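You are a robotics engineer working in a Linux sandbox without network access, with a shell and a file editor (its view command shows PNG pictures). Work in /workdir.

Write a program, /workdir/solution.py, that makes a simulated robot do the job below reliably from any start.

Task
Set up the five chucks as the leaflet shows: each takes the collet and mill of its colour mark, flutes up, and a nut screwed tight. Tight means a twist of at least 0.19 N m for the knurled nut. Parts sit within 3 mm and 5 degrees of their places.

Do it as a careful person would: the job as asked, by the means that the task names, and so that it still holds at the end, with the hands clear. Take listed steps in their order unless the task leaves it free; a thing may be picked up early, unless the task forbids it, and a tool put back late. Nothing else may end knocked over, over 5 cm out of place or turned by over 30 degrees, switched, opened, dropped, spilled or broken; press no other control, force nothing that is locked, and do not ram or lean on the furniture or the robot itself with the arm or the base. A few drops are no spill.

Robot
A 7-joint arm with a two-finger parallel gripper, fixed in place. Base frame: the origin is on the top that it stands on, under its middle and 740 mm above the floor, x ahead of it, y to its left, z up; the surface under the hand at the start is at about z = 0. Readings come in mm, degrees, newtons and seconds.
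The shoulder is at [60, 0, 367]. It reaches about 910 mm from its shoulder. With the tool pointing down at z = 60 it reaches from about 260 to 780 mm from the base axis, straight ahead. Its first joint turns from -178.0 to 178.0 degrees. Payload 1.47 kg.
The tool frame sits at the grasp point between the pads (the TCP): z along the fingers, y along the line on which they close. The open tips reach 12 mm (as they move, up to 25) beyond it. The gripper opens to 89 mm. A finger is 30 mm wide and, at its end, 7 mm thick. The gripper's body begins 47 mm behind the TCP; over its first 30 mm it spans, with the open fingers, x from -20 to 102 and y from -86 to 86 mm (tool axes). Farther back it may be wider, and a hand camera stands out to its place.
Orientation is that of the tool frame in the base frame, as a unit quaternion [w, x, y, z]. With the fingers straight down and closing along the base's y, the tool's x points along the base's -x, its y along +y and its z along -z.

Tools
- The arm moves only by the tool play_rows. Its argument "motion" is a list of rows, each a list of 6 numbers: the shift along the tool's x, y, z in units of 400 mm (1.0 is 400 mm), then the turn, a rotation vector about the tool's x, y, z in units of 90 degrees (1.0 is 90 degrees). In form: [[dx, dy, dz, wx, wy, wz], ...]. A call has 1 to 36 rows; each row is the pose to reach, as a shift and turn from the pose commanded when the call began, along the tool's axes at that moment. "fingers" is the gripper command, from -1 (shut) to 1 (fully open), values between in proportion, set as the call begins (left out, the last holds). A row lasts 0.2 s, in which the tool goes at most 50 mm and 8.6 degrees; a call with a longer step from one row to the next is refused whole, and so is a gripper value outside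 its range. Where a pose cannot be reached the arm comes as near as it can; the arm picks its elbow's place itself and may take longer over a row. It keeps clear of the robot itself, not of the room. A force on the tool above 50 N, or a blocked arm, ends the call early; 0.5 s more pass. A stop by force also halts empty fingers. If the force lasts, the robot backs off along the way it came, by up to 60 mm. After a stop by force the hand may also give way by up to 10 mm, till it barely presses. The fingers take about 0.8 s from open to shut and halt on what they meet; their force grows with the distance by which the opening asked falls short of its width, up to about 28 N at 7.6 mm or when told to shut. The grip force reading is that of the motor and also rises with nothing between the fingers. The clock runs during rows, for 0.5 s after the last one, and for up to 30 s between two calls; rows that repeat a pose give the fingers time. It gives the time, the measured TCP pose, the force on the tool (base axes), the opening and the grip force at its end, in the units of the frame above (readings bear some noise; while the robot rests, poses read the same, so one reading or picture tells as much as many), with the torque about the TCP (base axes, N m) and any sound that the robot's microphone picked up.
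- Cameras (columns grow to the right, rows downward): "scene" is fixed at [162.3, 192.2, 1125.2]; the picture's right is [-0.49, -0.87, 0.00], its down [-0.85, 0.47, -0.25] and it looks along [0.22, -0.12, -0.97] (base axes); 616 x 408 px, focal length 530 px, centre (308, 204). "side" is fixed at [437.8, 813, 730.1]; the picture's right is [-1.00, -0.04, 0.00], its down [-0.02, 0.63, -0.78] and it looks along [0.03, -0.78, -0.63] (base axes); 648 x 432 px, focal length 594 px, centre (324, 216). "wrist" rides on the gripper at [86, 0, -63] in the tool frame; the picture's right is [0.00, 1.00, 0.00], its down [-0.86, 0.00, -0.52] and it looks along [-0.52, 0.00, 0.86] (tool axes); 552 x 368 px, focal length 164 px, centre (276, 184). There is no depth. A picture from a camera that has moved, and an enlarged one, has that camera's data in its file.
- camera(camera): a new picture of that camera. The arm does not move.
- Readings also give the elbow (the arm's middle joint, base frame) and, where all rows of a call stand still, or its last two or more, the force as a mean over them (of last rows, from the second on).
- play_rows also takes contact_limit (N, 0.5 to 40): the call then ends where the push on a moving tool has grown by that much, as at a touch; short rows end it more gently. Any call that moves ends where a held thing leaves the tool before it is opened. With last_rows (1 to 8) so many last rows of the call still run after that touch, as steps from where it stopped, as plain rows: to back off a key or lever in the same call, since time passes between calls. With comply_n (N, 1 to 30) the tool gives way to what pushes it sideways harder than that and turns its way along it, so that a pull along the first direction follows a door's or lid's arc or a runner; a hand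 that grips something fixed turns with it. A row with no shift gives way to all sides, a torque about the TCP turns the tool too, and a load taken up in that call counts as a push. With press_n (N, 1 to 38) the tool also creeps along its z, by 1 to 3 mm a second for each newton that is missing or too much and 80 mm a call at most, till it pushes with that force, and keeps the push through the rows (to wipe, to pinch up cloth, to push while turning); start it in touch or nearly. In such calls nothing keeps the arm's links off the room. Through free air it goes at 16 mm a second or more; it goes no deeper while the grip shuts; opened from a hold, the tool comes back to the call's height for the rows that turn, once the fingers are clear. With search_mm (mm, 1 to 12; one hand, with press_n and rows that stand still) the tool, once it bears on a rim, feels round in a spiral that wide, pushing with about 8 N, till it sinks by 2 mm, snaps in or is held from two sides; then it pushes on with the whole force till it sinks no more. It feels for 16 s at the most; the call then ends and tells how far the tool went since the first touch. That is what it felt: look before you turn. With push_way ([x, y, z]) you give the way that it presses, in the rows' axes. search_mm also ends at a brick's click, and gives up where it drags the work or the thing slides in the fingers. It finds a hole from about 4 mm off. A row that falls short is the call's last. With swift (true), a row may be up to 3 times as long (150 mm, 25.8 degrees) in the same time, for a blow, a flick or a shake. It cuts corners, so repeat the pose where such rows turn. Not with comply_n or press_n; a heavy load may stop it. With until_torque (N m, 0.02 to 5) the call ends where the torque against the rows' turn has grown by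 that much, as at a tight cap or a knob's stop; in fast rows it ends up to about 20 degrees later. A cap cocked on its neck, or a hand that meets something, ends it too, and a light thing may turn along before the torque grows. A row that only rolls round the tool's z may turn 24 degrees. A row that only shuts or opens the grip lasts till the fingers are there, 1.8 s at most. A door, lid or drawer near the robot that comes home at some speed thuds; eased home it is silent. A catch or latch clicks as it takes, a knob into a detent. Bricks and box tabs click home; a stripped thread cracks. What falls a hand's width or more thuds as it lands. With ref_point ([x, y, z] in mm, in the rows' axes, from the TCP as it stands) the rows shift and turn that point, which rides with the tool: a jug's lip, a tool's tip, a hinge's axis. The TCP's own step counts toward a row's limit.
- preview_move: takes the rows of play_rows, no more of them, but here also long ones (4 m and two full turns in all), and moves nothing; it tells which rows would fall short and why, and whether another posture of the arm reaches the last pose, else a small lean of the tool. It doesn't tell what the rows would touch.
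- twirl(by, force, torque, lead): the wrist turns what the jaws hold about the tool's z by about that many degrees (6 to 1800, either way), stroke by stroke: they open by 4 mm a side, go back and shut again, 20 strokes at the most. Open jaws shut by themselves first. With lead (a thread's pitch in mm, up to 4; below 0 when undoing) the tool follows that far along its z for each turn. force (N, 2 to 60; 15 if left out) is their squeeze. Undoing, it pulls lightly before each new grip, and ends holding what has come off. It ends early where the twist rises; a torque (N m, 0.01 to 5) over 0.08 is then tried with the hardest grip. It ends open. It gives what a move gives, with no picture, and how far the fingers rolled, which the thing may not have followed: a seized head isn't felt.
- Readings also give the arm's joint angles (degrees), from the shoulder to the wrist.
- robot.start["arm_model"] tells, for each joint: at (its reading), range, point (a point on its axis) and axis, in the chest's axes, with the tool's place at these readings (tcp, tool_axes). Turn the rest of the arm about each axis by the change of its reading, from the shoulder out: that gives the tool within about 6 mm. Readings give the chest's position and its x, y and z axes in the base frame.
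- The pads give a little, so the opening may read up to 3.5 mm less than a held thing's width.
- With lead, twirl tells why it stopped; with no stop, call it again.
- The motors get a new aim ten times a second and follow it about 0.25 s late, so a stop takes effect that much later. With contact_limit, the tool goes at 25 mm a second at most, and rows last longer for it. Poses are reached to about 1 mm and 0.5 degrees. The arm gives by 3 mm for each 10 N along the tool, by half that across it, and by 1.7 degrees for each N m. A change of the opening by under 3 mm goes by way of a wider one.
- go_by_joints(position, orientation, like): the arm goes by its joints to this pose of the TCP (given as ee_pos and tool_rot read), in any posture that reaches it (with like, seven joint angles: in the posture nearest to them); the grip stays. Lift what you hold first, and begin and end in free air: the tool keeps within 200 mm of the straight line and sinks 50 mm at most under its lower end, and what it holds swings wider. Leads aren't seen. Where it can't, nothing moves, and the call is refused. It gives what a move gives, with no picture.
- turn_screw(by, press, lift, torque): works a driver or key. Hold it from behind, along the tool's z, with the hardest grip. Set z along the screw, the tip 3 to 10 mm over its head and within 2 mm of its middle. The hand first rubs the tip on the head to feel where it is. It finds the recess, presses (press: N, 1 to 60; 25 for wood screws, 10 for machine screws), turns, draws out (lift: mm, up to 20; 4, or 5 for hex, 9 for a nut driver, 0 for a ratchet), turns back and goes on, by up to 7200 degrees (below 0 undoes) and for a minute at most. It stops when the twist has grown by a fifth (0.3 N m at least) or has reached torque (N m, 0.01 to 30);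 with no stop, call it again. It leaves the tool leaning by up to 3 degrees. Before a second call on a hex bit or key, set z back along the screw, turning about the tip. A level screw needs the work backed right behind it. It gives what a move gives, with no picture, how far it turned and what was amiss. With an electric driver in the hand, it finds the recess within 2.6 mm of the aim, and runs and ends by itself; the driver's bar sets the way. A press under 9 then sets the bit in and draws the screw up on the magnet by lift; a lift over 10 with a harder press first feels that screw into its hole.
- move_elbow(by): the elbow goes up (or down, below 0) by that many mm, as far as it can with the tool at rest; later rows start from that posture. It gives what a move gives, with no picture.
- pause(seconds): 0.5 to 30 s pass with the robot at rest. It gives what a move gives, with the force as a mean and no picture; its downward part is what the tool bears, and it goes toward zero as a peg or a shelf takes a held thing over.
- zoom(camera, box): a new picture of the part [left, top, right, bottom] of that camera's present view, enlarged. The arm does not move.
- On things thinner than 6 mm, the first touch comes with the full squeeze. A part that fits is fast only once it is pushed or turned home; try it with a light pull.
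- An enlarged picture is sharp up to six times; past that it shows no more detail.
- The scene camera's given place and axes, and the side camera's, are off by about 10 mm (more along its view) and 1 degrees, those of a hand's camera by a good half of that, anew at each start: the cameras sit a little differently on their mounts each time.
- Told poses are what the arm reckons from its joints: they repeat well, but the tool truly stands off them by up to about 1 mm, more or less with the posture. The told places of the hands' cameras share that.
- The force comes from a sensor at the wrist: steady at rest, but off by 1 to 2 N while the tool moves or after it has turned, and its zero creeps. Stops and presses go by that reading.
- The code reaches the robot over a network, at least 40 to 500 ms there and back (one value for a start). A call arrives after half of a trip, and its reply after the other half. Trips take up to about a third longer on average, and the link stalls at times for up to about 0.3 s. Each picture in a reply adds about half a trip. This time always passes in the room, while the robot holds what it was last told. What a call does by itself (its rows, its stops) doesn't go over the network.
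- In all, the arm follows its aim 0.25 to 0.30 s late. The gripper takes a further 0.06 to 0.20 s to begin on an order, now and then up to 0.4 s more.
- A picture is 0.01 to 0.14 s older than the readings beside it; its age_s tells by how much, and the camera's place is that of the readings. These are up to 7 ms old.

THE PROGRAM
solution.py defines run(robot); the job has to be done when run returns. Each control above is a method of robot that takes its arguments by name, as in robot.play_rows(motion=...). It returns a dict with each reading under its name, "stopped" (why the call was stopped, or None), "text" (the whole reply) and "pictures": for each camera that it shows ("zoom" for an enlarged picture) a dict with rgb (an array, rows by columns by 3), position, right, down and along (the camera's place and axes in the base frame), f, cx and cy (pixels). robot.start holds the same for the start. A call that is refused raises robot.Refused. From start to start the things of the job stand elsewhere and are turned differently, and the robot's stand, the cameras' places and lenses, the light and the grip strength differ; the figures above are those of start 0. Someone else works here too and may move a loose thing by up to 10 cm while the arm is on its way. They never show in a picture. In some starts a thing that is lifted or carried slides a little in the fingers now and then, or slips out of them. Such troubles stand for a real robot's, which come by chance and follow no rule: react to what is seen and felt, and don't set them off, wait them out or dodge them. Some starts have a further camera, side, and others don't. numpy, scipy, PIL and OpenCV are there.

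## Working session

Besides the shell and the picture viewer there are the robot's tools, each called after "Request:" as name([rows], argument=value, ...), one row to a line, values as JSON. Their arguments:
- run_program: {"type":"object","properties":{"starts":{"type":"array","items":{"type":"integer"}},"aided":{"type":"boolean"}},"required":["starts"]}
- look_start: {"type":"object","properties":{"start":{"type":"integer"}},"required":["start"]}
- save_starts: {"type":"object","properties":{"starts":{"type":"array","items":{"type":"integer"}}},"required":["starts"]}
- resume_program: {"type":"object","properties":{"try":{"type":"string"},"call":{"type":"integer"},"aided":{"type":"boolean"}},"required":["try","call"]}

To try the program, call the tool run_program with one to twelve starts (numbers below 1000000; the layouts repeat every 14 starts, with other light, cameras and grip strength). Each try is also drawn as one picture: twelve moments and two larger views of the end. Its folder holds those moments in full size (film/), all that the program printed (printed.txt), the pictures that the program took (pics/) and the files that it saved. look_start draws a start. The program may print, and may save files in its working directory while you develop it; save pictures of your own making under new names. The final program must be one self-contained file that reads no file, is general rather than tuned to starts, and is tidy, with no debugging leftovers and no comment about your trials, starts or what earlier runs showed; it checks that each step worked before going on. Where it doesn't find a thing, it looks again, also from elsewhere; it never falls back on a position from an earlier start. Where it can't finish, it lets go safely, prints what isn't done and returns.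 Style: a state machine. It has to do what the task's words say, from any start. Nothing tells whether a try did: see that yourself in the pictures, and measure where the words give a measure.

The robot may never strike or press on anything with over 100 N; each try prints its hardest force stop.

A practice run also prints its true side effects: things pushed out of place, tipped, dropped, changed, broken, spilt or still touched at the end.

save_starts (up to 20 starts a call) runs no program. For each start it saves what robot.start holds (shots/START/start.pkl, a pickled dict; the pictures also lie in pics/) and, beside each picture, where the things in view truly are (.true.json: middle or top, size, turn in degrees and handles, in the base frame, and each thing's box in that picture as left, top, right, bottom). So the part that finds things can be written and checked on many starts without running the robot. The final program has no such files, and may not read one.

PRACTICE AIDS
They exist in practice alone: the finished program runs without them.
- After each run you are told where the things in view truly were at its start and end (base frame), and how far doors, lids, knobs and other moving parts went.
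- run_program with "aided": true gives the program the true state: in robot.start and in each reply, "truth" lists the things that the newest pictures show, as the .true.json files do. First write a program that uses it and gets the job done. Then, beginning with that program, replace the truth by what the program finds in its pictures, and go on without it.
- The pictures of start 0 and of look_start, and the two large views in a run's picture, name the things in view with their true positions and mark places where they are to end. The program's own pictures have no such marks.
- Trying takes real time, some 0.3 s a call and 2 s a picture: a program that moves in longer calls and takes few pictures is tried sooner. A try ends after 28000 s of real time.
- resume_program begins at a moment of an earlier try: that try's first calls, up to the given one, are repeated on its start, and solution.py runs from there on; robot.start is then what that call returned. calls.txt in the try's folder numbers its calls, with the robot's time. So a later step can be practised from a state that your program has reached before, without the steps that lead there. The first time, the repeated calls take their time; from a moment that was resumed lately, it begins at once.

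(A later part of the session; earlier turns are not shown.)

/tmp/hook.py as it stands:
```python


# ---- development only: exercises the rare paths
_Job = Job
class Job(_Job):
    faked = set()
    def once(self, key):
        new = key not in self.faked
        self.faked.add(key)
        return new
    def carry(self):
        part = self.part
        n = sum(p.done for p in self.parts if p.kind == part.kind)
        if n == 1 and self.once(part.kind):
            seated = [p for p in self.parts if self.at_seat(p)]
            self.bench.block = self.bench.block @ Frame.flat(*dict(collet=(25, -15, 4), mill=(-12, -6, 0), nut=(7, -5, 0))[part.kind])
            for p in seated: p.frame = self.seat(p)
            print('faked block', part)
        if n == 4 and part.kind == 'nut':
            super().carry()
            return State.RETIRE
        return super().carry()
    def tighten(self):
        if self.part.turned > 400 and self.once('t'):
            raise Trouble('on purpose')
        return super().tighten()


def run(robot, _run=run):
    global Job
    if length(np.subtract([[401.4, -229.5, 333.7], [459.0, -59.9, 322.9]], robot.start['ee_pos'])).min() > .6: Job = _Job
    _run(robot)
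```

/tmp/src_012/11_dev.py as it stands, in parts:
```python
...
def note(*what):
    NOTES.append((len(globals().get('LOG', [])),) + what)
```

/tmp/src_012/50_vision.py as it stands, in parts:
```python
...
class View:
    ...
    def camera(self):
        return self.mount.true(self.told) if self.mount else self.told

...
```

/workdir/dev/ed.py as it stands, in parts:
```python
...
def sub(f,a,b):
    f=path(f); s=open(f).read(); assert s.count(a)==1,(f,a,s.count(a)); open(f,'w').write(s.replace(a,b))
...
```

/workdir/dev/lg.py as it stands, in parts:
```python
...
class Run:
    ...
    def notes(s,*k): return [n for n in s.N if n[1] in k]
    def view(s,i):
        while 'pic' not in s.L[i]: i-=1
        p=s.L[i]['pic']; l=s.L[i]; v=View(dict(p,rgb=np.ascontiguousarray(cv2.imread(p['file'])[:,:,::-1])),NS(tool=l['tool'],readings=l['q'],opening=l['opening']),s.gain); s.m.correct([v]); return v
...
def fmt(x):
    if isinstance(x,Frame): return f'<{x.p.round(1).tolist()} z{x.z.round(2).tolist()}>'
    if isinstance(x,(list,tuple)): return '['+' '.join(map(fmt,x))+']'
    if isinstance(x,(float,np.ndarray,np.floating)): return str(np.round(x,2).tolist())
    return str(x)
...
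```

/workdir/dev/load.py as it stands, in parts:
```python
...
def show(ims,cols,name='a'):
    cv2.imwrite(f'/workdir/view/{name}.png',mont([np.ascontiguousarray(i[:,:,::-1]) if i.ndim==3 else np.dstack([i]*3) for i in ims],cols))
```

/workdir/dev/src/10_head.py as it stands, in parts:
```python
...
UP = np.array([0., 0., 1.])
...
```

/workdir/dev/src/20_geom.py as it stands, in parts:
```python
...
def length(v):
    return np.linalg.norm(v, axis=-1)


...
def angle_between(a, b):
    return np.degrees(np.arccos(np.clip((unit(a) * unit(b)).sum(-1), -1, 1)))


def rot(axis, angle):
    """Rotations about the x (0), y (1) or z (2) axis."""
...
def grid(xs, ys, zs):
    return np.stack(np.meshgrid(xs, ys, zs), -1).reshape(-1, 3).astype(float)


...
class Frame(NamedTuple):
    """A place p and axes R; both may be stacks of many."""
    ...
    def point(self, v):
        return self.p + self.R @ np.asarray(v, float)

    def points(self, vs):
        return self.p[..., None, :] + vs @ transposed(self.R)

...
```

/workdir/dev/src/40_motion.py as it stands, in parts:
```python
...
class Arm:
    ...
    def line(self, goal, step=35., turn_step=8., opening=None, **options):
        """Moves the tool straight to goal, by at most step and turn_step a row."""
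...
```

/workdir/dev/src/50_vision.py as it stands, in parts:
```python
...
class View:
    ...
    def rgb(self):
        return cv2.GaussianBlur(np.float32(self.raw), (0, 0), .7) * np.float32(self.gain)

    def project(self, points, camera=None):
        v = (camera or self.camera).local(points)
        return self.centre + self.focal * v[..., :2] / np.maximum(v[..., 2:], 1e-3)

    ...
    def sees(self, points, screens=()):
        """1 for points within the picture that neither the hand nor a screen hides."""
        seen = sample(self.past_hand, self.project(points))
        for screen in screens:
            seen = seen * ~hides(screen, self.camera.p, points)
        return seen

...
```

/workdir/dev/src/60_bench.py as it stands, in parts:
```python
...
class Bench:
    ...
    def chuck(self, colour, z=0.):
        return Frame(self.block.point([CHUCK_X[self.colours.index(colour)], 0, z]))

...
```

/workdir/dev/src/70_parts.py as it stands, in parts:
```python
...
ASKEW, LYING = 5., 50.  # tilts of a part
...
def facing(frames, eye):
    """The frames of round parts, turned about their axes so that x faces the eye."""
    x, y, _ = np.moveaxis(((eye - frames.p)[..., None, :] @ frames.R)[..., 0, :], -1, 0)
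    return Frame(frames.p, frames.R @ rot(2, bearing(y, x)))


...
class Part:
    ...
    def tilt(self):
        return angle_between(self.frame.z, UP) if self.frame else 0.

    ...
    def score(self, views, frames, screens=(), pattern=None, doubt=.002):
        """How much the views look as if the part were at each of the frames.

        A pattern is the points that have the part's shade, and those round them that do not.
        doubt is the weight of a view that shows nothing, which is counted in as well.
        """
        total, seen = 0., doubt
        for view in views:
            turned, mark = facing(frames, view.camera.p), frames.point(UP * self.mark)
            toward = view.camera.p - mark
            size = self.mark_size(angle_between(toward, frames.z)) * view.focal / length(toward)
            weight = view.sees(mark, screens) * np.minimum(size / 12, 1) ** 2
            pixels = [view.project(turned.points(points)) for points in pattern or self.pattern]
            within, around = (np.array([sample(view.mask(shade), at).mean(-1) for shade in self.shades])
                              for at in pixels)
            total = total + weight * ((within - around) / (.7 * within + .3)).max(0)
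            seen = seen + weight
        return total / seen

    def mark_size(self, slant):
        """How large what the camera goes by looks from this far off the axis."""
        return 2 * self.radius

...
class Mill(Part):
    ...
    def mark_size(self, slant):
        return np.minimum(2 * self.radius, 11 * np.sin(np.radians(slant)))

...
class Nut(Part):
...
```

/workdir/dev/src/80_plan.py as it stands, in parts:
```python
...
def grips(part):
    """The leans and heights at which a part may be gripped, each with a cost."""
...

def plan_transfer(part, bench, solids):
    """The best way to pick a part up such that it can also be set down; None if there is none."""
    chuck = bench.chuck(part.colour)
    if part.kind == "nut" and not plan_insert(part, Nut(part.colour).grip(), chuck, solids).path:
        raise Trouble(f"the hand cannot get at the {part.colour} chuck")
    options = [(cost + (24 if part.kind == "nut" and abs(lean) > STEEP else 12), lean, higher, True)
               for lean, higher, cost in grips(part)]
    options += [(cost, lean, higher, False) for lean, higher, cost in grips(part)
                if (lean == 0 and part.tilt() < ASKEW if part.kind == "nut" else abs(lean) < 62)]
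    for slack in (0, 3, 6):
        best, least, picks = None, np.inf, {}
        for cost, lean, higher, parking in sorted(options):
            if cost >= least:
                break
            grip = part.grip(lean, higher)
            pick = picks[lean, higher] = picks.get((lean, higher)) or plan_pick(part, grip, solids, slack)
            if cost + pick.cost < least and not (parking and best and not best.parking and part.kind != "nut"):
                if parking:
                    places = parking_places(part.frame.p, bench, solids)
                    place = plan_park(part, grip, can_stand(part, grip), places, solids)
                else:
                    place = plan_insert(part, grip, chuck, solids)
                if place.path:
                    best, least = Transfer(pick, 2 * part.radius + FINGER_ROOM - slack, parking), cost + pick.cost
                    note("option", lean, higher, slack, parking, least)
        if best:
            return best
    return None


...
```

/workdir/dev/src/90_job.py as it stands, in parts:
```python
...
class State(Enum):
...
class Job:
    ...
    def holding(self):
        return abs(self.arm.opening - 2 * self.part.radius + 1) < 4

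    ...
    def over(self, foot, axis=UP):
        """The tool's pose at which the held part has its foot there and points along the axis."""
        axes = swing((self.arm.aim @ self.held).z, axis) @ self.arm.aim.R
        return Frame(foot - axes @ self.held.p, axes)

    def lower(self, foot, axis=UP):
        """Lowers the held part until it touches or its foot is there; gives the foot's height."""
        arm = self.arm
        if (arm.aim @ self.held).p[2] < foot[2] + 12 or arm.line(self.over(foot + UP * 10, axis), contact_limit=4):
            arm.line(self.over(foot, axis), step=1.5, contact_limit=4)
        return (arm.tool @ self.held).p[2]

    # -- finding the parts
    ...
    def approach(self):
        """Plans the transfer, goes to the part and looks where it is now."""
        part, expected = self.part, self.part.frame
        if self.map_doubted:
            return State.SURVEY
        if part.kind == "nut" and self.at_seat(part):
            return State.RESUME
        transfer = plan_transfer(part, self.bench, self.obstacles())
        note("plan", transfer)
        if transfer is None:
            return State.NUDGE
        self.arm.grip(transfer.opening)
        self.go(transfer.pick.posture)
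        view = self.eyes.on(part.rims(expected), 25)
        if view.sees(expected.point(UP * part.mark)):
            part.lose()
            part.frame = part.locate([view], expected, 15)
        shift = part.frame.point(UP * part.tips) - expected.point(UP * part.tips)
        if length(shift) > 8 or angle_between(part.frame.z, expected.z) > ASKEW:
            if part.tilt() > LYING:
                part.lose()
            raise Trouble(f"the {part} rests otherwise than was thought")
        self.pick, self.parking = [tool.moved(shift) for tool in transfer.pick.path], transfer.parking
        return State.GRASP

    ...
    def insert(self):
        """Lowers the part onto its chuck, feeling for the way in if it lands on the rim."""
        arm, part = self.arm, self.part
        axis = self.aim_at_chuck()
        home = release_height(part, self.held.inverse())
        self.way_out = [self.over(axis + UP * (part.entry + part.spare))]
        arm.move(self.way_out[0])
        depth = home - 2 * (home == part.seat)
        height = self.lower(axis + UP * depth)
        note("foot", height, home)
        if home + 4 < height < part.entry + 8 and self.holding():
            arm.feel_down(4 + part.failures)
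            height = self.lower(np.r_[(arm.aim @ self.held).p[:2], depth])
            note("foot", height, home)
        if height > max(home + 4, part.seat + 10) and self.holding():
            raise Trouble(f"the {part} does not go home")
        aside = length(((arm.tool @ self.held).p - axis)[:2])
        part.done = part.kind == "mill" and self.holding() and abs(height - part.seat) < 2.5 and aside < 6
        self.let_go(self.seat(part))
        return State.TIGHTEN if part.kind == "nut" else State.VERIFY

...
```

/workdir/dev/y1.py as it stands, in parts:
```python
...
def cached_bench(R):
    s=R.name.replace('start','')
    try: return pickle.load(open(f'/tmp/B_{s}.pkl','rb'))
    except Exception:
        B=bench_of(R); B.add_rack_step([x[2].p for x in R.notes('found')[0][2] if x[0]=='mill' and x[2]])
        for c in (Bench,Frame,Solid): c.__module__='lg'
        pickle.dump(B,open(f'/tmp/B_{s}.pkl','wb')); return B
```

```bash
cd /workdir/dev; cat ed.py mk.sh hook.py; cat lg.py; cat y1.py; cat x3.py; cat x4.py; cat par.sh; nproc; ls /workdir; ls /workdir/runs 2>/dev/null | tail -20
```

```text
import glob
def path(f): return glob.glob(f"/workdir/dev/src/{f}*.py")[0] if isinstance(f,int) else f
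def sub(f,a,b):
    f=path(f); s=open(f).read(); assert s.count(a)==1,(f,a,s.count(a)); open(f,'w').write(s.replace(a,b))
def between(f,a,b,new):
    f=path(f); s=open(f).read(); assert s.count(a)==1,(f,a,s.count(a)); i=s.index(a); j=s.index(b,i+1) if b else len(s); open(f,'w').write(s[:i]+new+s[j:])
#!/bin/bash
cd /workdir/dev; cat src/*.py rec.py "$@" > ../solution.py; python -c "
import ast;ast.parse(open('/workdir/solution.py').read())"; wc -l ../solution.py


# ---- development only: lets parts fall to practise the recovery
DROP = dict(collet=.25, mill=.45, nut=.4)
_Job = Job
class Job(_Job):
    def __init__(self, robot):
        super().__init__(robot)
        self.rng = np.random.default_rng(int(np.asarray(robot.start['pictures']['wrist']['rgb']).sum()))
        self.doomed = {part for part in self.parts if self.rng.random() < DROP[part.kind]}
    def bring(self, plan):
        if self.part in self.doomed and plan.path is not None:
            self.doomed.remove(self.part)
            arm = self.arm
            space = Space(self.things(), self.bench.walls() + self.bench.headroom(), hand_spheres(arm.opening, self.part.spheres(self.held)), self.bench.toll)
            stops = Router(space, arm.q, plan.posture).find()
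            qs = np.concatenate([np.linspace(a, b, 30) for a, b in zip(stops, stops[1:])])
            k = int(np.clip(self.rng.uniform(-.3, 1.3), 0, 1) * (len(qs) - 1))
            if k: self.go(qs[k])
            way = unit(tool_at(qs[min(k + 1, len(qs) - 1)]).p - tool_at(qs[k]).p)
            if k == len(qs) - 1: arm.move(plan.path[1].moved(self.rng.normal(0, 5, 3)))
            note('drop', str(self.part), arm.tool.p, k / len(qs))
            arm.line(arm.aim.moved(way * 50), step=17, opening=2 * self.part.radius + 20)
            arm.rest(); arm.rest()
            arm.grip(0)
            raise Trouble(f"the {self.part} has left the fingers (on purpose)")
        super().bring(plan)
from load import *
exec(src())
from types import SimpleNamespace as NS
def thaw(x):
    if isinstance(x,dict) and 'F' in x: return Frame(*x['F'])
    if isinstance(x,list): return [thaw(y) for y in x]
    return x
def toolof(r): return Frame(np.array(r['ee_pos']),Rotation.from_quat(np.roll(r['tool_rot'],-1)).as_matrix())
class Run:
    def __init__(s,name):
        s.name=name=name if '_start' in name else name.replace('_','_start')
        d=pickle.load(open(f'/workdir/runs/{name}/log.pkl','rb')); s.L=d['log']; s.N=thaw(d['notes']); s.m=Mount()
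        files=sorted(glob.glob(f'/workdir/runs/{name}/pics/*.png'),key=lambda f:int(os.path.basename(f).split('_')[0]))
        n0=int(os.path.basename(files[0]).split('_')[0]); rest=[f for f in files if int(os.path.basename(f).split('_')[0])>n0 or not s.L[0]['reply']['pictures']]
        for i,l in enumerate(s.L):
            r=l['reply']
            if 'ee_pos' in r: tool,o,q=toolof(r),r['opening'],np.array(r['joint angles'])
            l['tool'],l['opening'],l['q']=tool,o,q
            for c,p in r['pictures'].items():
                p['file']=f'/workdir/runs/{name}/pics/{n0:03d}_{c}.png' if i==0 else rest.pop(0)
                if c=='wrist' or l['kw'].get('camera')=='wrist': s.m.compare(Frame(np.array(p['position'])),tool); l['pic']=p
        for n in s.notes('mount'): s.m.error=np.r_[n[2],np.zeros(7)][:13]
        if os.path.exists(f'/tmp/cal_{name}.pkl'): s.m.error,s.block=thaw(list(pickle.load(open(f'/tmp/cal_{name}.pkl','rb'))))
        s.bias=np.mean(s.m.offsets,0); s.gain=1.
        W=[i for i,l in enumerate(s.L) if l['name']=='camera' and 'pic' in l][:7]
        if W: s.gain=np.median([s.view(i).gain*np.ones(3) for i in W],0)
    def notes(s,*k): return [n for n in s.N if n[1] in k]
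    def view(s,i):
        while 'pic' not in s.L[i]: i-=1
        p=s.L[i]['pic']; l=s.L[i]; v=View(dict(p,rgb=np.ascontiguousarray(cv2.imread(p['file'])[:,:,::-1])),NS(tool=l['tool'],readings=l['q'],opening=l['opening']),s.gain); s.m.correct([v]); return v
    def brief(s,i):
        l=s.L[i]; r=l['reply']; kw={k:(np.round(v,1).tolist() if k in('like','position') else v) for k,v in l['kw'].items() if k not in('motion','orientation','camera','position')}
        if 'motion' in l['kw']: kw['m']=(len(l['kw']['motion']),(np.array(l['kw']['motion'][-1])*[400,400,400,90,90,90]).round(1).tolist())
        x=[t[:90] for t in r.get('text','').split('\n') if any(w in t for w in('stop','reach','sound','went','hear'))]
        return ' '.join(map(str,[i,l['name'],kw,'->',r.get('refused','')]+([r['ee_pos'],'F',r['force'],'o',r['opening'],l['q'].round()] if 'ee_pos' in r else [])+x))
def draw(v,solids,im=None,col=(255,0,255)):
    im=v.rgb.clip(0,255).astype(np.uint8) if im is None else im
    for s in solids:
        if s.round:
            for z in (s.low[2],s.high[2]): cv2.polylines(im,[np.int32(np.clip(v.project(s.frame.points(circle(s.high[0],z))),-5e3,5e3)*16)],True,col,1,cv2.LINE_AA,4)
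        else:
            P=grid(*zip(s.low,s.high)); u=np.int32(np.clip(v.project(s.frame.points(P)),-5e3,5e3)*16)
            for i in range(8):
                for j in range(i):
                    if (P[i]!=P[j]).sum()==1: cv2.line(im,tuple(u[i]),tuple(u[j]),col,1,cv2.LINE_AA,4)
    return im
def fmt(x):
    if isinstance(x,Frame): return f'<{x.p.round(1).tolist()} z{x.z.round(2).tolist()}>'
    if isinstance(x,(list,tuple)): return '['+' '.join(map(fmt,x))+']'
    if isinstance(x,(float,np.ndarray,np.floating)): return str(np.round(x,2).tolist())
    return str(x)
if __name__=='__main__':
    R=Run(sys.argv[1])
    if len(sys.argv)>2:
        for i in range(int(sys.argv[2]),int(sys.argv[3])):
            for n in R.notes('state','trouble'):
                if n[0]==i: print('  #',n[1:])
            print(R.brief(i))
    else:
        for n in R.notes('trouble'): print(n)
from lg import *
def bench_of(R):
    S=R.notes('state'); i1=[n[0] for n in S if n[2]=='MAP'][0]
    return Bench([R.view(k) for k in range(i1) if R.L[k]['name']=='camera'],[R.view(k) for k in range(i1) if R.L[k]['name']=='zoom'])
if __name__=='__main__':
  for s in sys.argv[1:]:
    R=Run(s); B=bench_of(R); pickle.dump(None,open('/tmp/z','wb'))
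    c=B.chuck('white'); p=Nut('white'); g=p.grip(); sol=B.solids()+STAND+B.walls()
    rel=round_about(c.moved(UP*85),g,7.5)
    print(s,c.p.round(),reach_of(c.p).round())
    for z in (0,40,91):
        t=rel.moved(UP*z)
        rolls=np.arange(-148,148,3.)
        qs=postures(Frame(t.p[:,None],t.R[:,None]),rolls).reshape(48,-1,7)
        out=[]
        for k in range(0,48,2):
            q=qs[k][usable(qs[k])]; q=q[link_frames(q)[3].p[:,2]>290]
            out.append(int(self_gap(link_frames(q)).max()) if len(q) else None)
        print(z,out)
    print('x heading',[int(bearing(*rel.R[k,1::-1,0])) for k in range(0,48,2)])
    print([ (n[0],n[2][0] if n[2] else None) for n in R.notes('place')][-7:])
def cached_bench(R):
    s=R.name.replace('start','')
    try: return pickle.load(open(f'/tmp/B_{s}.pkl','rb'))
    except Exception:
        B=bench_of(R); B.add_rack_step([x[2].p for x in R.notes('found')[0][2] if x[0]=='mill' and x[2]])
        for c in (Bench,Frame,Solid): c.__module__='lg'
        pickle.dump(B,open(f'/tmp/B_{s}.pkl','wb')); return B
# re-runs every close look of a run and compares with the truth -> /tmp/ex_<run>.pkl
from y1 import *
s=sys.argv[1]; R=Run(s)
try: B=pickle.load(open(f'/tmp/B_{s}.pkl','rb'))
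except Exception:
    import lg
    B=bench_of(R); B.add_rack_step([x[2].p for x in R.notes('found')[0][2] if x[0]=='mill' and x[2]])
    for c in (Bench,Frame,Solid): c.__module__='lg'
    pickle.dump(B,open(f'/tmp/B_{s}.pkl','wb'))
out=[]; seen=[]
for n in R.notes('examine'):
    if len(n)<9: continue
    i,_,kind,col,_,_,_,near,nv=n; p=dict(collet=Collet,mill=Mill,nut=Nut)[kind](col)
    idx=[k for k in range(i) if 'pic' in R.L[k]][-nv:]
    key=np.r_[near,hash((kind,col if kind!='nut' else 0))%1000*100]
    if sum(length(key-o)<12 for o in seen)>=1: continue
    seen.append(key)
    T=[t for k in idx for t in R.L[k]['reply']['truth'] if kind in t['name'] and (kind=='nut' or t['name'].startswith(col))]
    del NOTES[:]; t0=time.time(); V=[R.view(k) for k in idx]
    fr,su=p.examine(V,near,B.solids()+STAND,B.covers())
    t=min(T,key=lambda t:length(fr.point(UP*p.height/2)-t['centre']),default=None)
    out.append(dict(s=s,i=i,idx=idx,kind=kind,col=col,near=near,fr=(fr.p,fr.R),su=su,t=t,dt=time.time()-t0,
        e=t and length(fr.point(UP*p.height/2)-t['centre']),de=t and abs(angle_between(fr.z,UP)-t['tilt']),dn=min([length(near-t['centre']) for t in T],default=999),
        g=[m[3:] for m in NOTES if m[1]=='guess' and m[2] is fr][0]))
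pickle.dump(out,open(f'/tmp/ex_{s}.pkl','wb'))
from lg import *
D=sum((pickle.load(open(f,'rb')) for f in sorted(glob.glob('/tmp/ex_*.pkl'))),[])
for kind in ('collet','mill','nut'):
    K=[d for d in D if d['kind']==kind]; ok=[d for d in K if d['t'] and d['e']<4 and d['de']<8]; bad=[d for d in K if not any(d is o for o in ok)]
    print(kind,len(ok),'ok',np.sort([d['su'] for d in ok]).round(2).tolist(),'\n  bad',np.sort([d['su'] for d in bad])[-8:].round(2).tolist(),len(bad),'dt %.1f'%np.mean([d['dt'] for d in K]))
    for d in [d for d in ok if d['su']<float(sys.argv[1])]+[d for d in bad if d['su']>.6 or d['dn']<60]:
        print('   ',d['s'],d['i'],d['col'],'su %.2f'%d['su'],np.round(d['g'],2).tolist(),'dn %d'%d['dn'],d['t'] and ('e %.1f'%d['e'],int(d['de']),d['t']['centre'],d['t']['tilt']))
#!/bin/bash
# usage: par.sh script.py args...  (splits args over 2 cpus)
s=$1; shift; export OMP_NUM_THREADS=1 OPENBLAS_NUM_THREADS=1
rm -f /tmp/par_*.txt
printf "%s\n" "$@" | xargs -P2 -I{} sh -c "python $s {} > /tmp/par_{}.txt 2>&1"
for a in "$@"; do if grep -q Traceback /tmp/par_$a.txt; then echo "FAIL $a"; tail -7 /tmp/par_$a.txt | cut -c1-200; break; fi; sed 's/np.float64//g;s/np.float32//g;s/array//g' /tmp/par_$a.txt; done
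2
dev
pics
runs
shots
solution.py
start0
view
020_start166
021_start170
021_start171
021_start172
022_start171
022_start172
022_start173
022_start174
022_start175
022_start176
022_start177
022_start178
023_start179
023_start180
023_start181
023_start182
023_start183
023_start185
023_start187
023_start191
```

```bash
cd /workdir/dev; sed -n 1,127p src/20_geom.py
```

```text
# ---------------------------------------------------------------- geometry

def unit(v):
    return v / np.maximum(np.linalg.norm(v, axis=-1, keepdims=True), 1e-9)


def length(v):
    return np.linalg.norm(v, axis=-1)


def wrap(angle):
    return (angle + 180) % 360 - 180


def bearing(y, x):
    return np.degrees(np.arctan2(y, x))


def angle_between(a, b):
    return np.degrees(np.arccos(np.clip((unit(a) * unit(b)).sum(-1), -1, 1)))


def rot(axis, angle):
    """Rotations about the x (0), y (1) or z (2) axis."""
    a = np.radians(np.asarray(angle, float))
    i, j = (axis + 1) % 3, (axis + 2) % 3
    R = np.zeros(a.shape + (3, 3))
    R[..., axis, axis] = 1
    R[..., i, i] = R[..., j, j] = np.cos(a)
    R[..., j, i], R[..., i, j] = np.sin(a), -np.sin(a)
    return R


def turn(vector):
    return Rotation.from_rotvec(np.radians(vector)).as_matrix()


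def turn_of(R):
    return np.degrees(Rotation.from_matrix(R).as_rotvec())


def swing(a, b):
    """The least rotation that takes direction a to direction b."""
    return turn(unit(np.cross(a, b) + [1e-7, 0, 0]) * angle_between(a, b))


def transposed(R):
    return np.swapaxes(R, -1, -2)


def circle(radius, z, count=48):
    a = np.linspace(0, 2 * np.pi, count, endpoint=False)
    return np.c_[radius * np.cos(a), radius * np.sin(a), np.full(count, float(z))]


def grid(xs, ys, zs):
    return np.stack(np.meshgrid(xs, ys, zs), -1).reshape(-1, 3).astype(float)


def about(middle, step, count):
    """Choices that spread to both sides of the preferred one."""
    return middle + step * np.array(sorted(range(-count, count + 1), key=abs))


class Frame(NamedTuple):
    """A place p and axes R; both may be stacks of many."""
    p: np.ndarray
    R: np.ndarray = np.eye(3)

    @staticmethod
    def flat(x, y, yaw=0., z=0.):
        return Frame(np.array([x, y, z], float), rot(2, yaw))

    @property
    def z(self):
        return self.R[..., 2]

    def point(self, v):
        return self.p + self.R @ np.asarray(v, float)

    def points(self, vs):
        return self.p[..., None, :] + vs @ transposed(self.R)

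    def local(self, vs):
        return (vs - self.p) @ self.R

    def moved(self, shift):
        return Frame(self.p + shift, self.R)

    def pick(self, index):
        return Frame(self.p[index], self.R[index])

    def inverse(self):
        back = transposed(self.R)
        return Frame(-(back @ self.p[..., None])[..., 0], back)

    def __matmul__(self, other):
        return Frame(self.p + (self.R @ other.p[..., None])[..., 0], self.R @ other.R)


class Solid(NamedTuple):
    """A box, or a cylinder about z, that spans low..high in its frame."""
    frame: Frame
    low: tuple
    high: tuple
    round: bool = False

    @staticmethod
    def cylinder(frame, radius, bottom, top):
        return Solid(frame, (-radius, -radius, bottom), (radius, radius, top), True)

    def distance(self, points):
        v = self.frame.local(points)
        x, y, z = (np.maximum(self.low[k] - v[..., k], v[..., k] - self.high[k]) for k in range(3))
        if self.round:
            x, y = np.hypot(v[..., 0], v[..., 1]) - self.high[0], -np.inf
        outside = np.sqrt(np.maximum(x, 0) ** 2 + np.maximum(y, 0) ** 2 + np.maximum(z, 0) ** 2)
        return outside + np.minimum(np.maximum(np.maximum(x, y), z), 0)


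def distance_to(solids, points):
    nearest = np.full(points.shape[:-1], 1e4)
    for solid in solids:
        nearest = np.minimum(nearest, solid.distance(points))
    return nearest
```

```bash
cd /workdir/dev; ls /tmp/ex_*.pkl | wc -l; ls /tmp/ex_*.pkl | sed 's/.*ex_//;s/.pkl//' | tr '\n' ' '; ./py x4.py .7 | cut -c1-260
```

```text
6
013_124 014_126 014_128 014_131 014_135 014_137 collet 14 ok [0.72, 0.86, 0.87, 0.88, 0.95, 0.97, 1.0, 1.07, 1.08, 1.13, 1.13, 1.13, 1.24, 1.29] 
  bad [0.22, 0.23, 0.25, 0.25, 0.28, 0.33, 0.34, 0.37] 12 dt 5.4
mill 10 ok [0.76, 0.95, 1.06, 1.07, 1.08, 1.16, 1.22, 1.24, 1.25, 1.33] 
  bad [-0.01, 0.07, 0.1, 0.1, 0.47] 5 dt 5.4
    014_126 564 yellow su 0.10 [0.0, 0.32, -0.05] dn 9 ('e 5.8', 0, [630.0, 35.0, 4.0], 90)
nut 14 ok [0.82, 0.89, 0.89, 0.95, 1.05, 1.06, 1.09, 1.1, 1.13, 1.16, 1.16, 1.18, 1.2, 1.23] 
  bad [0.19, 0.24, 0.26, 0.26, 0.27, 0.28, 0.36, 0.41] 15 dt 3.1
```

```bash
cd /workdir/dev; cp -r src /tmp/src_before_024; cat > /tmp/e1.py <<'EOF'
from ed import *
# 1. a mill is done by feel only if it was felt to bottom
sub(90,'''        """Lowers the held part until it touches or its foot is there; gives the foot's height."""
        arm = self.arm
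        if (arm.aim @ self.held).p[2] < foot[2] + 12 or arm.line(self.over(foot + UP * 10, axis), contact_limit=4):
            arm.line(self.over(foot, axis), step=1.5, contact_limit=4)
        return (arm.tool @ self.held).p[2]
''','''        """Lowers the held part until it touches or its foot is there; gives the foot's height and if it touched."""
        arm = self.arm
        near = (arm.aim @ self.held).p[2] < foot[2] + 12 or arm.line(self.over(foot + UP * 10, axis), contact_limit=4)
        there = near and arm.line(self.over(foot, axis), step=1.5, contact_limit=4)
        return (arm.tool @ self.held).p[2], not there
''')
sub(90,'''        depth = home - 2 * (home == part.seat)
        height = self.lower(axis + UP * depth)
        note("foot", height, home)''','''        depth = home - 3 * (home == part.seat)
        height, touched = self.lower(axis + UP * depth)
        note("foot", height, home, touched)''')
sub(90,'''            height = self.lower(np.r_[(arm.aim @ self.held).p[:2], depth])
            note("foot", height, home)''','''            height, touched = self.lower(np.r_[(arm.aim @ self.held).p[:2], depth])
            note("foot", height, home, touched)''')
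sub(90,'''part.kind == "mill" and self.holding() and abs''','''part.kind == "mill" and touched and self.holding() and abs''')
sub(80,'''def plan_transfer(part, bench, solids):''','''def holds_true(part, lean, higher):
    """Whether a grip holds the part well enough to set it into its chuck."""
    if part.kind == "nut":
        return lean == 0 and part.tilt() < ASKEW
    return abs(lean) < 62 and (part.tilt() < LYING or abs(higher) < 5)


def plan_transfer(part, bench, solids):''')
sub(80,'''    options += [(cost, lean, higher, False) for lean, higher, cost in grips(part)
                if (lean == 0 and part.tilt() < ASKEW if part.kind == "nut" else abs(lean) < 62)]''','''    options += [(cost, lean, higher, False) for lean, higher, cost in grips(part) if holds_true(part, lean, higher)]''')
# 2. nuts that lie upside down
sub(70,'''            turned, mark = facing(frames, view.camera.p), frames.point(UP * self.mark)
            toward = view.camera.p - mark
            size = self.mark_size(angle_between(toward, frames.z)) * view.focal / length(toward)
            weight = view.sees(mark, screens) * np.minimum(size / 12, 1) ** 2
            pixels = [view.project(turned.points(points)) for points in pattern or self.pattern]
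''','''            mark = frames.point(UP * self.mark)
            toward = view.camera.p - mark
            slant = angle_between(toward, frames.z)
            size = self.mark_size(slant) * view.focal / length(toward)
            weight = view.sees(mark, screens) * np.minimum(size / 12, 1) ** 2
            turned = Frame(mark, facing(frames, view.camera.p).R @ rot(0, 180 * (slant > 90)))
            pixels = [view.project(turned.points(points - UP * self.mark)) for points in pattern or self.pattern]
''')
# 3. a lying part that the hand has missed twice is rolled away
sub(90,'''        if transfer is None:
            return State.NUDGE''','''        if transfer is None or part.tilt() > LYING and len(part.misses) > 1 and part.failures % 2:
            return State.NUDGE''')
EOF
./py /tmp/e1.py
cat > /tmp/a1.py <<'EOF'
from y1 import *
R=Run('023_191')
for n in R.notes('examine','locate','drop','trouble'):
    if n[1]=='trouble' or n[1]=='drop':
        if 'nut' in str(n): print(n[0],fmt(n[1:]))
    elif n[2]=='nut': print(n[0],fmt(n[1:]))
EOF
./py /tmp/a1.py | cut -c1-200 | head -60
```

```text
379 [locate nut yellow <[328.4, -371.6, 0.0] z[0.0, -0.0, 1.0]> 0.92 0.72]
427 [locate nut green <[72.1, -395.1, -0.0] z[0.0, -0.0, 1.0]> 1.0 0.8]
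476 [locate nut red <[331.7, -157.7, -0.0] z[0.0, 0.0, 1.0]> 0.97 0.75]
484 [drop nut of the red chuck [469.28, 116.39, 203.25] 0.95]
488 [trouble CARRY the nut of the red chuck has left the fingers (on purpose) True]
499 [examine nut red <[438.4, 144.7, 54.6] z[-0.0, 0.0, 1.0]> 0.31 0 [467.74, 164.91, 64.0] 3]
547 [examine nut red <[558.4, 76.1, 1.8] z[-0.0, 0.0, 1.0]> 0.8 0 [561.33, 70.85, 10.0] 3]
550 [locate nut red <[557.6, 74.2, 0.6] z[0.34, -0.0, 0.94]> 0.83 0.49]
550 [trouble APPROACH the nut of the red chuck rests otherwise than was thought True]
556 [locate nut blue <[197.8, -211.9, 8.0] z[0.0, -0.0, 1.0]> 0.98 0.81]
564 [drop nut of the blue chuck [232.55, -266.82, 140.88] 0.47]
568 [trouble CARRY the nut of the blue chuck has left the fingers (on purpose) True]
576 [examine nut blue <[269.7, -229.4, 12.5] z[-0.0, -0.0, 1.0]> 0.54 0 [248.13, -313.73, 38.0] 3]
623 [examine nut blue <[272.4, -227.4, 3.7] z[0.0, -0.0, 1.0]> 0.6 0 [264.34, -226.14, 10.0] 3]
630 [examine nut blue <[272.7, -226.9, 3.4] z[-0.0, 0.0, 1.0]> 0.68 0 [312.43, -240.28, 35.0] 3]
633 [locate nut blue <[263.3, -235.0, -5.7] z[-0.0, -0.1, 1.0]> 0.91 0.5]
633 [trouble APPROACH the nut of the blue chuck rests otherwise than was thought True]
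638 [locate nut white <[138.1, -152.8, 8.0] z[-0.0, 0.0, 1.0]> 0.7 0.5]
653 [locate nut white <[326.9, -378.3, 0.0] z[0.0, -0.0, 1.0]> 0.94 0.75]
711 [locate nut red <[556.0, 72.9, 1.4] z[0.47, 0.15, 0.87]> 0.78 0.32]
711 [trouble APPROACH the nut of the red chuck is not where it was True]
719 [examine nut red <[558.4, 75.9, 1.6] z[-0.0, 0.0, 1.0]> 0.84 0 [561.35, 74.11, 10.96] 3]
722 [locate nut red <[557.3, 76.3, -4.6] z[-0.05, -0.18, 0.98]> 0.83 0.41]
722 [trouble APPROACH the nut of the red chuck rests otherwise than was thought True]
724 [trouble NUDGE the hand cannot get round the nut of the blue chuck True]
732 [examine nut blue <[272.5, -227.0, 3.6] z[0.0, 0.0, 1.0]> 0.55 0 [263.24, -236.09, 5.29] 3]
781 [examine nut blue <[917.0, -77.1, 8.8] z[0.72, 0.7, 0.0]> 0.35 0 [869.63, -90.37, 10.0] 2]
789 [examine nut blue <[897.3, -95.5, 13.1] z[0.77, 0.64, -0.0]> 0.16 0 [920.54, -39.46, 35.0] 3]
797 [examine nut blue <[272.7, -227.3, 3.4] z[0.0, -0.0, 1.0]> 0.67 0 [269.88, -227.43, 11.0] 3]
800 [locate nut blue <[263.2, -234.1, -4.9] z[-0.03, -0.1, 0.99]> 0.87 0.52]
800 [trouble APPROACH the nut of the blue chuck rests otherwise than was thought True]
806 [locate nut red <[559.0, 82.3, -5.1] z[-0.02, -0.52, 0.86]> 0.96 0.44]
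806 [trouble APPROACH the nut of the red chuck rests otherwise than was thought True]
811 [locate nut red <[551.9, 81.8, -5.4] z[0.05, -0.45, 0.89]> 0.55 0.45]
811 [trouble APPROACH the nut of the red chuck rests otherwise than was thought True]
813 [trouble NUDGE the hand cannot get round the nut of the blue chuck True]
821 [examine nut blue <[272.3, -226.8, 3.2] z[0.0, -0.0, 1.0]> 0.57 0 [262.86, -235.23, 6.05] 3]
868 [examine nut blue <[272.5, -227.3, 4.0] z[0.0, -0.0, 1.0]> 0.62 0 [269.88, -226.43, 11.0] 3]
893 [examine nut blue <[86.9, -545.1, 25.8] z[0.68, -0.73, -0.0]> 0.22 0 [51.99, -480.99, 11.0] 3]
902 [examine nut blue <[932.4, -66.2, 38.7] z[-0.71, -0.71, -0.0]> 0.14 0 [857.36, -105.64, 11.0] 3]
907 [locate nut blue <[272.1, -226.5, 4.0] z[0.0, -0.0, 1.0]> 0.95 0.23]
907 [trouble APPROACH the nut of the blue chuck is not where it was True]
915 [examine nut blue <[272.6, -227.2, 4.0] z[0.0, -0.0, 1.0]> 0.62 0 [272.53, -227.29, 15.0] 3]
963 [examine nut blue <[272.5, -226.7, 2.9] z[0.0, -0.0, 1.0]> 0.57 0 [270.88, -225.43, 11.0] 3]
988 [examine nut blue <[87.6, -544.5, 29.1] z[0.69, -0.72, -0.0]> 0.07 0 [54.99, -482.99, 11.0] 3]
998 [examine nut blue <[112.5, -93.1, 60.5] z[0.94, -0.35, 0.0]> 0.29 0 [100.78, -118.49, 11.0] 3]
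1017 [examine nut blue <[845.5, 493.8, -4.7] z[0.71, -0.7, -0.0]> 0.18 0 [852.76, 451.51, 11.0] 3]
1026 [examine nut blue <[418.2, -254.3, 19.2] z[0.21, -0.35, 0.91]> 0.13 0 [450.68, -265.74, 17.0] 3]
1034 [examine nut blue <[858.5, 479.2, -4.4] z[-0.0, -0.0, 1.0]> 0.15 0 [892.43, 418.84, 11.0] 3]
1038 [locate nut red <[558.4, 64.8, -7.6] z[-0.02, -0.42, 0.91]> 0.86 0.42]
1038 [trouble APPROACH the nut of the red chuck rests otherwise than was thought True]
1043 [locate nut red <[553.6, 70.6, 1.4] z[0.08, -0.37, 0.93]> 0.72 0.6]
1043 [trouble APPROACH the nut of the red chuck rests otherwise than was thought True]
1049 [locate nut blue <[272.4, -225.0, 2.9] z[0.0, -0.0, 1.0]> 0.95 0.21]
1049 [trouble APPROACH the nut of the blue chuck is not where it was True]
1057 [examine nut blue <[272.4, -227.3, 3.6] z[0.0, -0.0, 1.0]> 0.64 0 [272.52, -226.7, 13.92] 3]
1104 [examine nut red <[558.4, 76.0, 1.6] z[-0.0, 0.0, 1.0]> 0.78 0 [554.42, 66.52, 11.56] 3]
1110 [examine nut blue <[272.8, -227.2, 4.1] z[0.0, -0.0, 1.0]> 0.63 0 [268.88, -225.43, 11.0] 3]
1135 [examine nut blue <[89.1, -547.6, 24.7] z[0.7, -0.71, -0.0]> 0.18 0 [54.99, -482.99, 11.0] 3]
1153 [examine nut blue <[109.3, -87.8, 46.6] z[0.91, -0.41, 0.0]> 0.43 0 [98.78, -121.49, 11.0] 3]
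```

```bash
cd /workdir/dev; cat > /tmp/a2.py <<'EOF'
from y1 import *
R=Run('023_191'); B=cached_bench(R); p=Nut('red'); ims=[]
for i,c in ((547,(558.4,76,11)),(623,(272.4,-227.4,11))):
    idx=[k for k in range(i) if 'pic' in R.L[k]][-3:]+[550-1 if i==547 else 633-1]
    T=[t for k in idx for t in R.L[k]['reply']['truth'] if 'nut' in t['name'] and length(np.array(t['centre'])-c)<15]
    print(T[0])
    for k in idx:
        v=R.view(k); im=v.rgb.clip(0,255).astype(np.uint8)
        u=v.project(np.array(c)+grid((-40,40),(-40,40),(-11,11))); a=np.maximum(u.min(0).astype(int),0); b=u.max(0).astype(int)
        im=im[a[1]:b[1],a[0]:b[0]]
        im=(255*(im/255.)**.55).astype(np.uint8)
        ims.append(cv2.resize(im,(330,300)))
show(ims,4)
EOF
./py /tmp/a2.py
```

```text
{'name': 'knurled nut', 'centre': [559.0, 76.0, 11.0], 'size': [54.0, 54.0, 22.0], 'yaw': 47.0, 'tilt': 180, 'foot_top_z': [0.0, 22.0]}
{'name': 'knurled nut', 'centre': [272.0, -226.0, 17.0], 'size': [54.0, 54.0, 22.0], 'yaw': -95.0, 'tilt': 164, 'foot_top_z': [-4.0, 38.0]}
```

View /workdir/view/a.png

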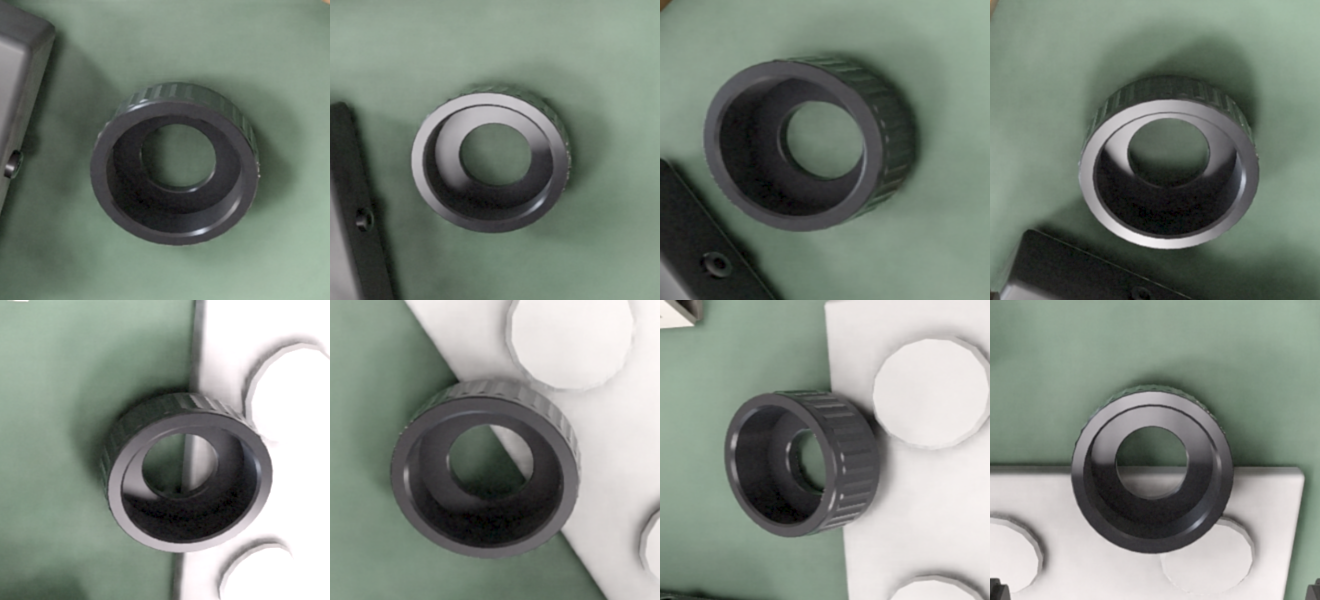

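```bash
cd /workdir/dev; grep -n "def align" -B62 -A52 src/50_vision.py | sed 's/^[0-9]*[-:]//' 
```

```text
               for shades, points, weight in pattern)


def search(score, poses, steps, keep=30, rounds=7):
    """Narrows poses (x, y, yaw) down to the best frame; gives it with its score."""
    moves = grid(*[(-1, 0, 1)] * 3) * steps
    for k in range(rounds):
        scores = np.concatenate([score(flat_frames(poses[i:i + 2000])) for i in range(0, len(poses), 2000)])
        best = poses[np.argsort(-scores)[:keep]]
        poses = np.unique((best[:, None] + moves * .55 ** (k + 1)).reshape(-1, 3).round(3), axis=0)
    return Frame.flat(*best[0]), scores.max()


def blobs(view, shades, z, least, most):
    """The middles, at height z, of the patches of these shades whose area is in range."""
    mask = (view.mask(shades) & view.past_hand) // 255
    _, _, stats, middles = cv2.connectedComponentsWithStats(mask)
    places = view.on_level(middles[1:], z)
    areas = stats[1:, cv2.CC_STAT_AREA] * (view.camera.local(places)[:, 2] / view.focal) ** 2
    return places[(areas > least) & (areas < most)]


class Edge(NamedTuple):
    """Points along a thing's edge, points just inside them, and the inside's shade.

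    The shade may also be "lighter", "darker" or "any".
    """
    points: np.ndarray
    along: np.ndarray
    inside: np.ndarray
    shade: str


def trace(view, frame, edge, reach, screens):
    """Finds an edge in a view within reach mm: gives pixels, normals and which hold."""
    points = frame.points(edge.points)
    pixels = view.project(points)
    normals = unit(view.project(frame.points(edge.points + .2 * edge.along)) - pixels)[:, ::-1] * [1, -1]
    inward = view.project(frame.points(edge.inside)) - pixels
    normals *= np.where((normals * inward).sum(1) > 0, -1, 1)[:, None]
    scale = view.focal / max(view.camera.local(points.mean(0))[2], 40)
    span = np.ceil(max(reach * scale, 2)) + 3
    offsets = np.arange(-span, span + .1, .5)
    probes = pixels[:, None] + offsets[:, None] * normals[:, None]
    rgb = sample(view.rgb, probes)
    if edge.shade in ("lighter", "darker", "any"):
        level = np.log(rgb.max(-1) + 12) * (-1 if edge.shade == "darker" else 1)
    else:
        level = sample(view.mask(edge.shade), probes)
    step = level[:, :-10] - level[:, 10:]
    step = np.clip(np.abs(step) if edge.shade == "any" else step, 0, 1)
    slope = length(rgb[:, 7:-3] - rgb[:, 3:-7])
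    free = sample(view.past_hand, probes) > .99
    strength = slope * step * (free[:, :-10] & free[:, 10:])
    rows = np.arange(len(pixels))
    best = np.clip((strength * (1 - .4 * np.abs(offsets[5:-5]) / span)).argmax(1), 1, strength.shape[1] - 2)
    before, peak, after = (slope[rows, best + k] for k in (-1, 0, 1))
    shift = offsets[best + 5] + .5 * np.clip(.5 * (after - before) / np.maximum(2 * peak - before - after, 1e-3), -1, 1)
    seen = view.sees(points, screens) > .99
    return pixels + shift[:, None] * normals, normals, seen, seen & (strength[rows, best] > .6), scale


def align(start, spread, sightings, reaches, screens=()):
    """Adjusts parameters, from start and within about spread of zero, until edges fit.

    sightings(parameters) lists view, camera, frame and a maker of edges. Gives the
    parameters and the share of the edge points in sight that fit.
    """
    values = np.array(start, float)
    for reach in reaches:
        traced = [[(edge.points, *trace(view, frame, edge, reach, screens)) for edge in edges()]
                  for view, _, frame, edges in sightings(values)]

        def misses(trial):
            return np.concatenate([((view.project(frame.points(points), camera) - pixels) * normals).sum(1)[found]
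                                   for (view, camera, frame, _), lines in zip(sightings(trial), traced)
                                   for points, pixels, normals, _, found, _ in lines])

        lines = sum(traced, [])
        scale = np.mean([line[-1] for line in lines])
        soft = max(.7, reach * scale / 4)

        def residuals(trial):
            miss = misses(trial) / soft
            return np.r_[np.sign(miss) * np.sqrt(np.log1p(miss ** 2)), trial / spread]

        values = least_squares(residuals, values, x_scale=spread, max_nfev=12, method="trf").x
    in_sight = sum(line[3].sum() for line in lines)
    least = .25 * max(sum(len(line[0]) for line in lines) for lines in traced)
    return values, (np.abs(misses(values)) < max(1., .35 * scale)).sum() / max(in_sight, least)
```

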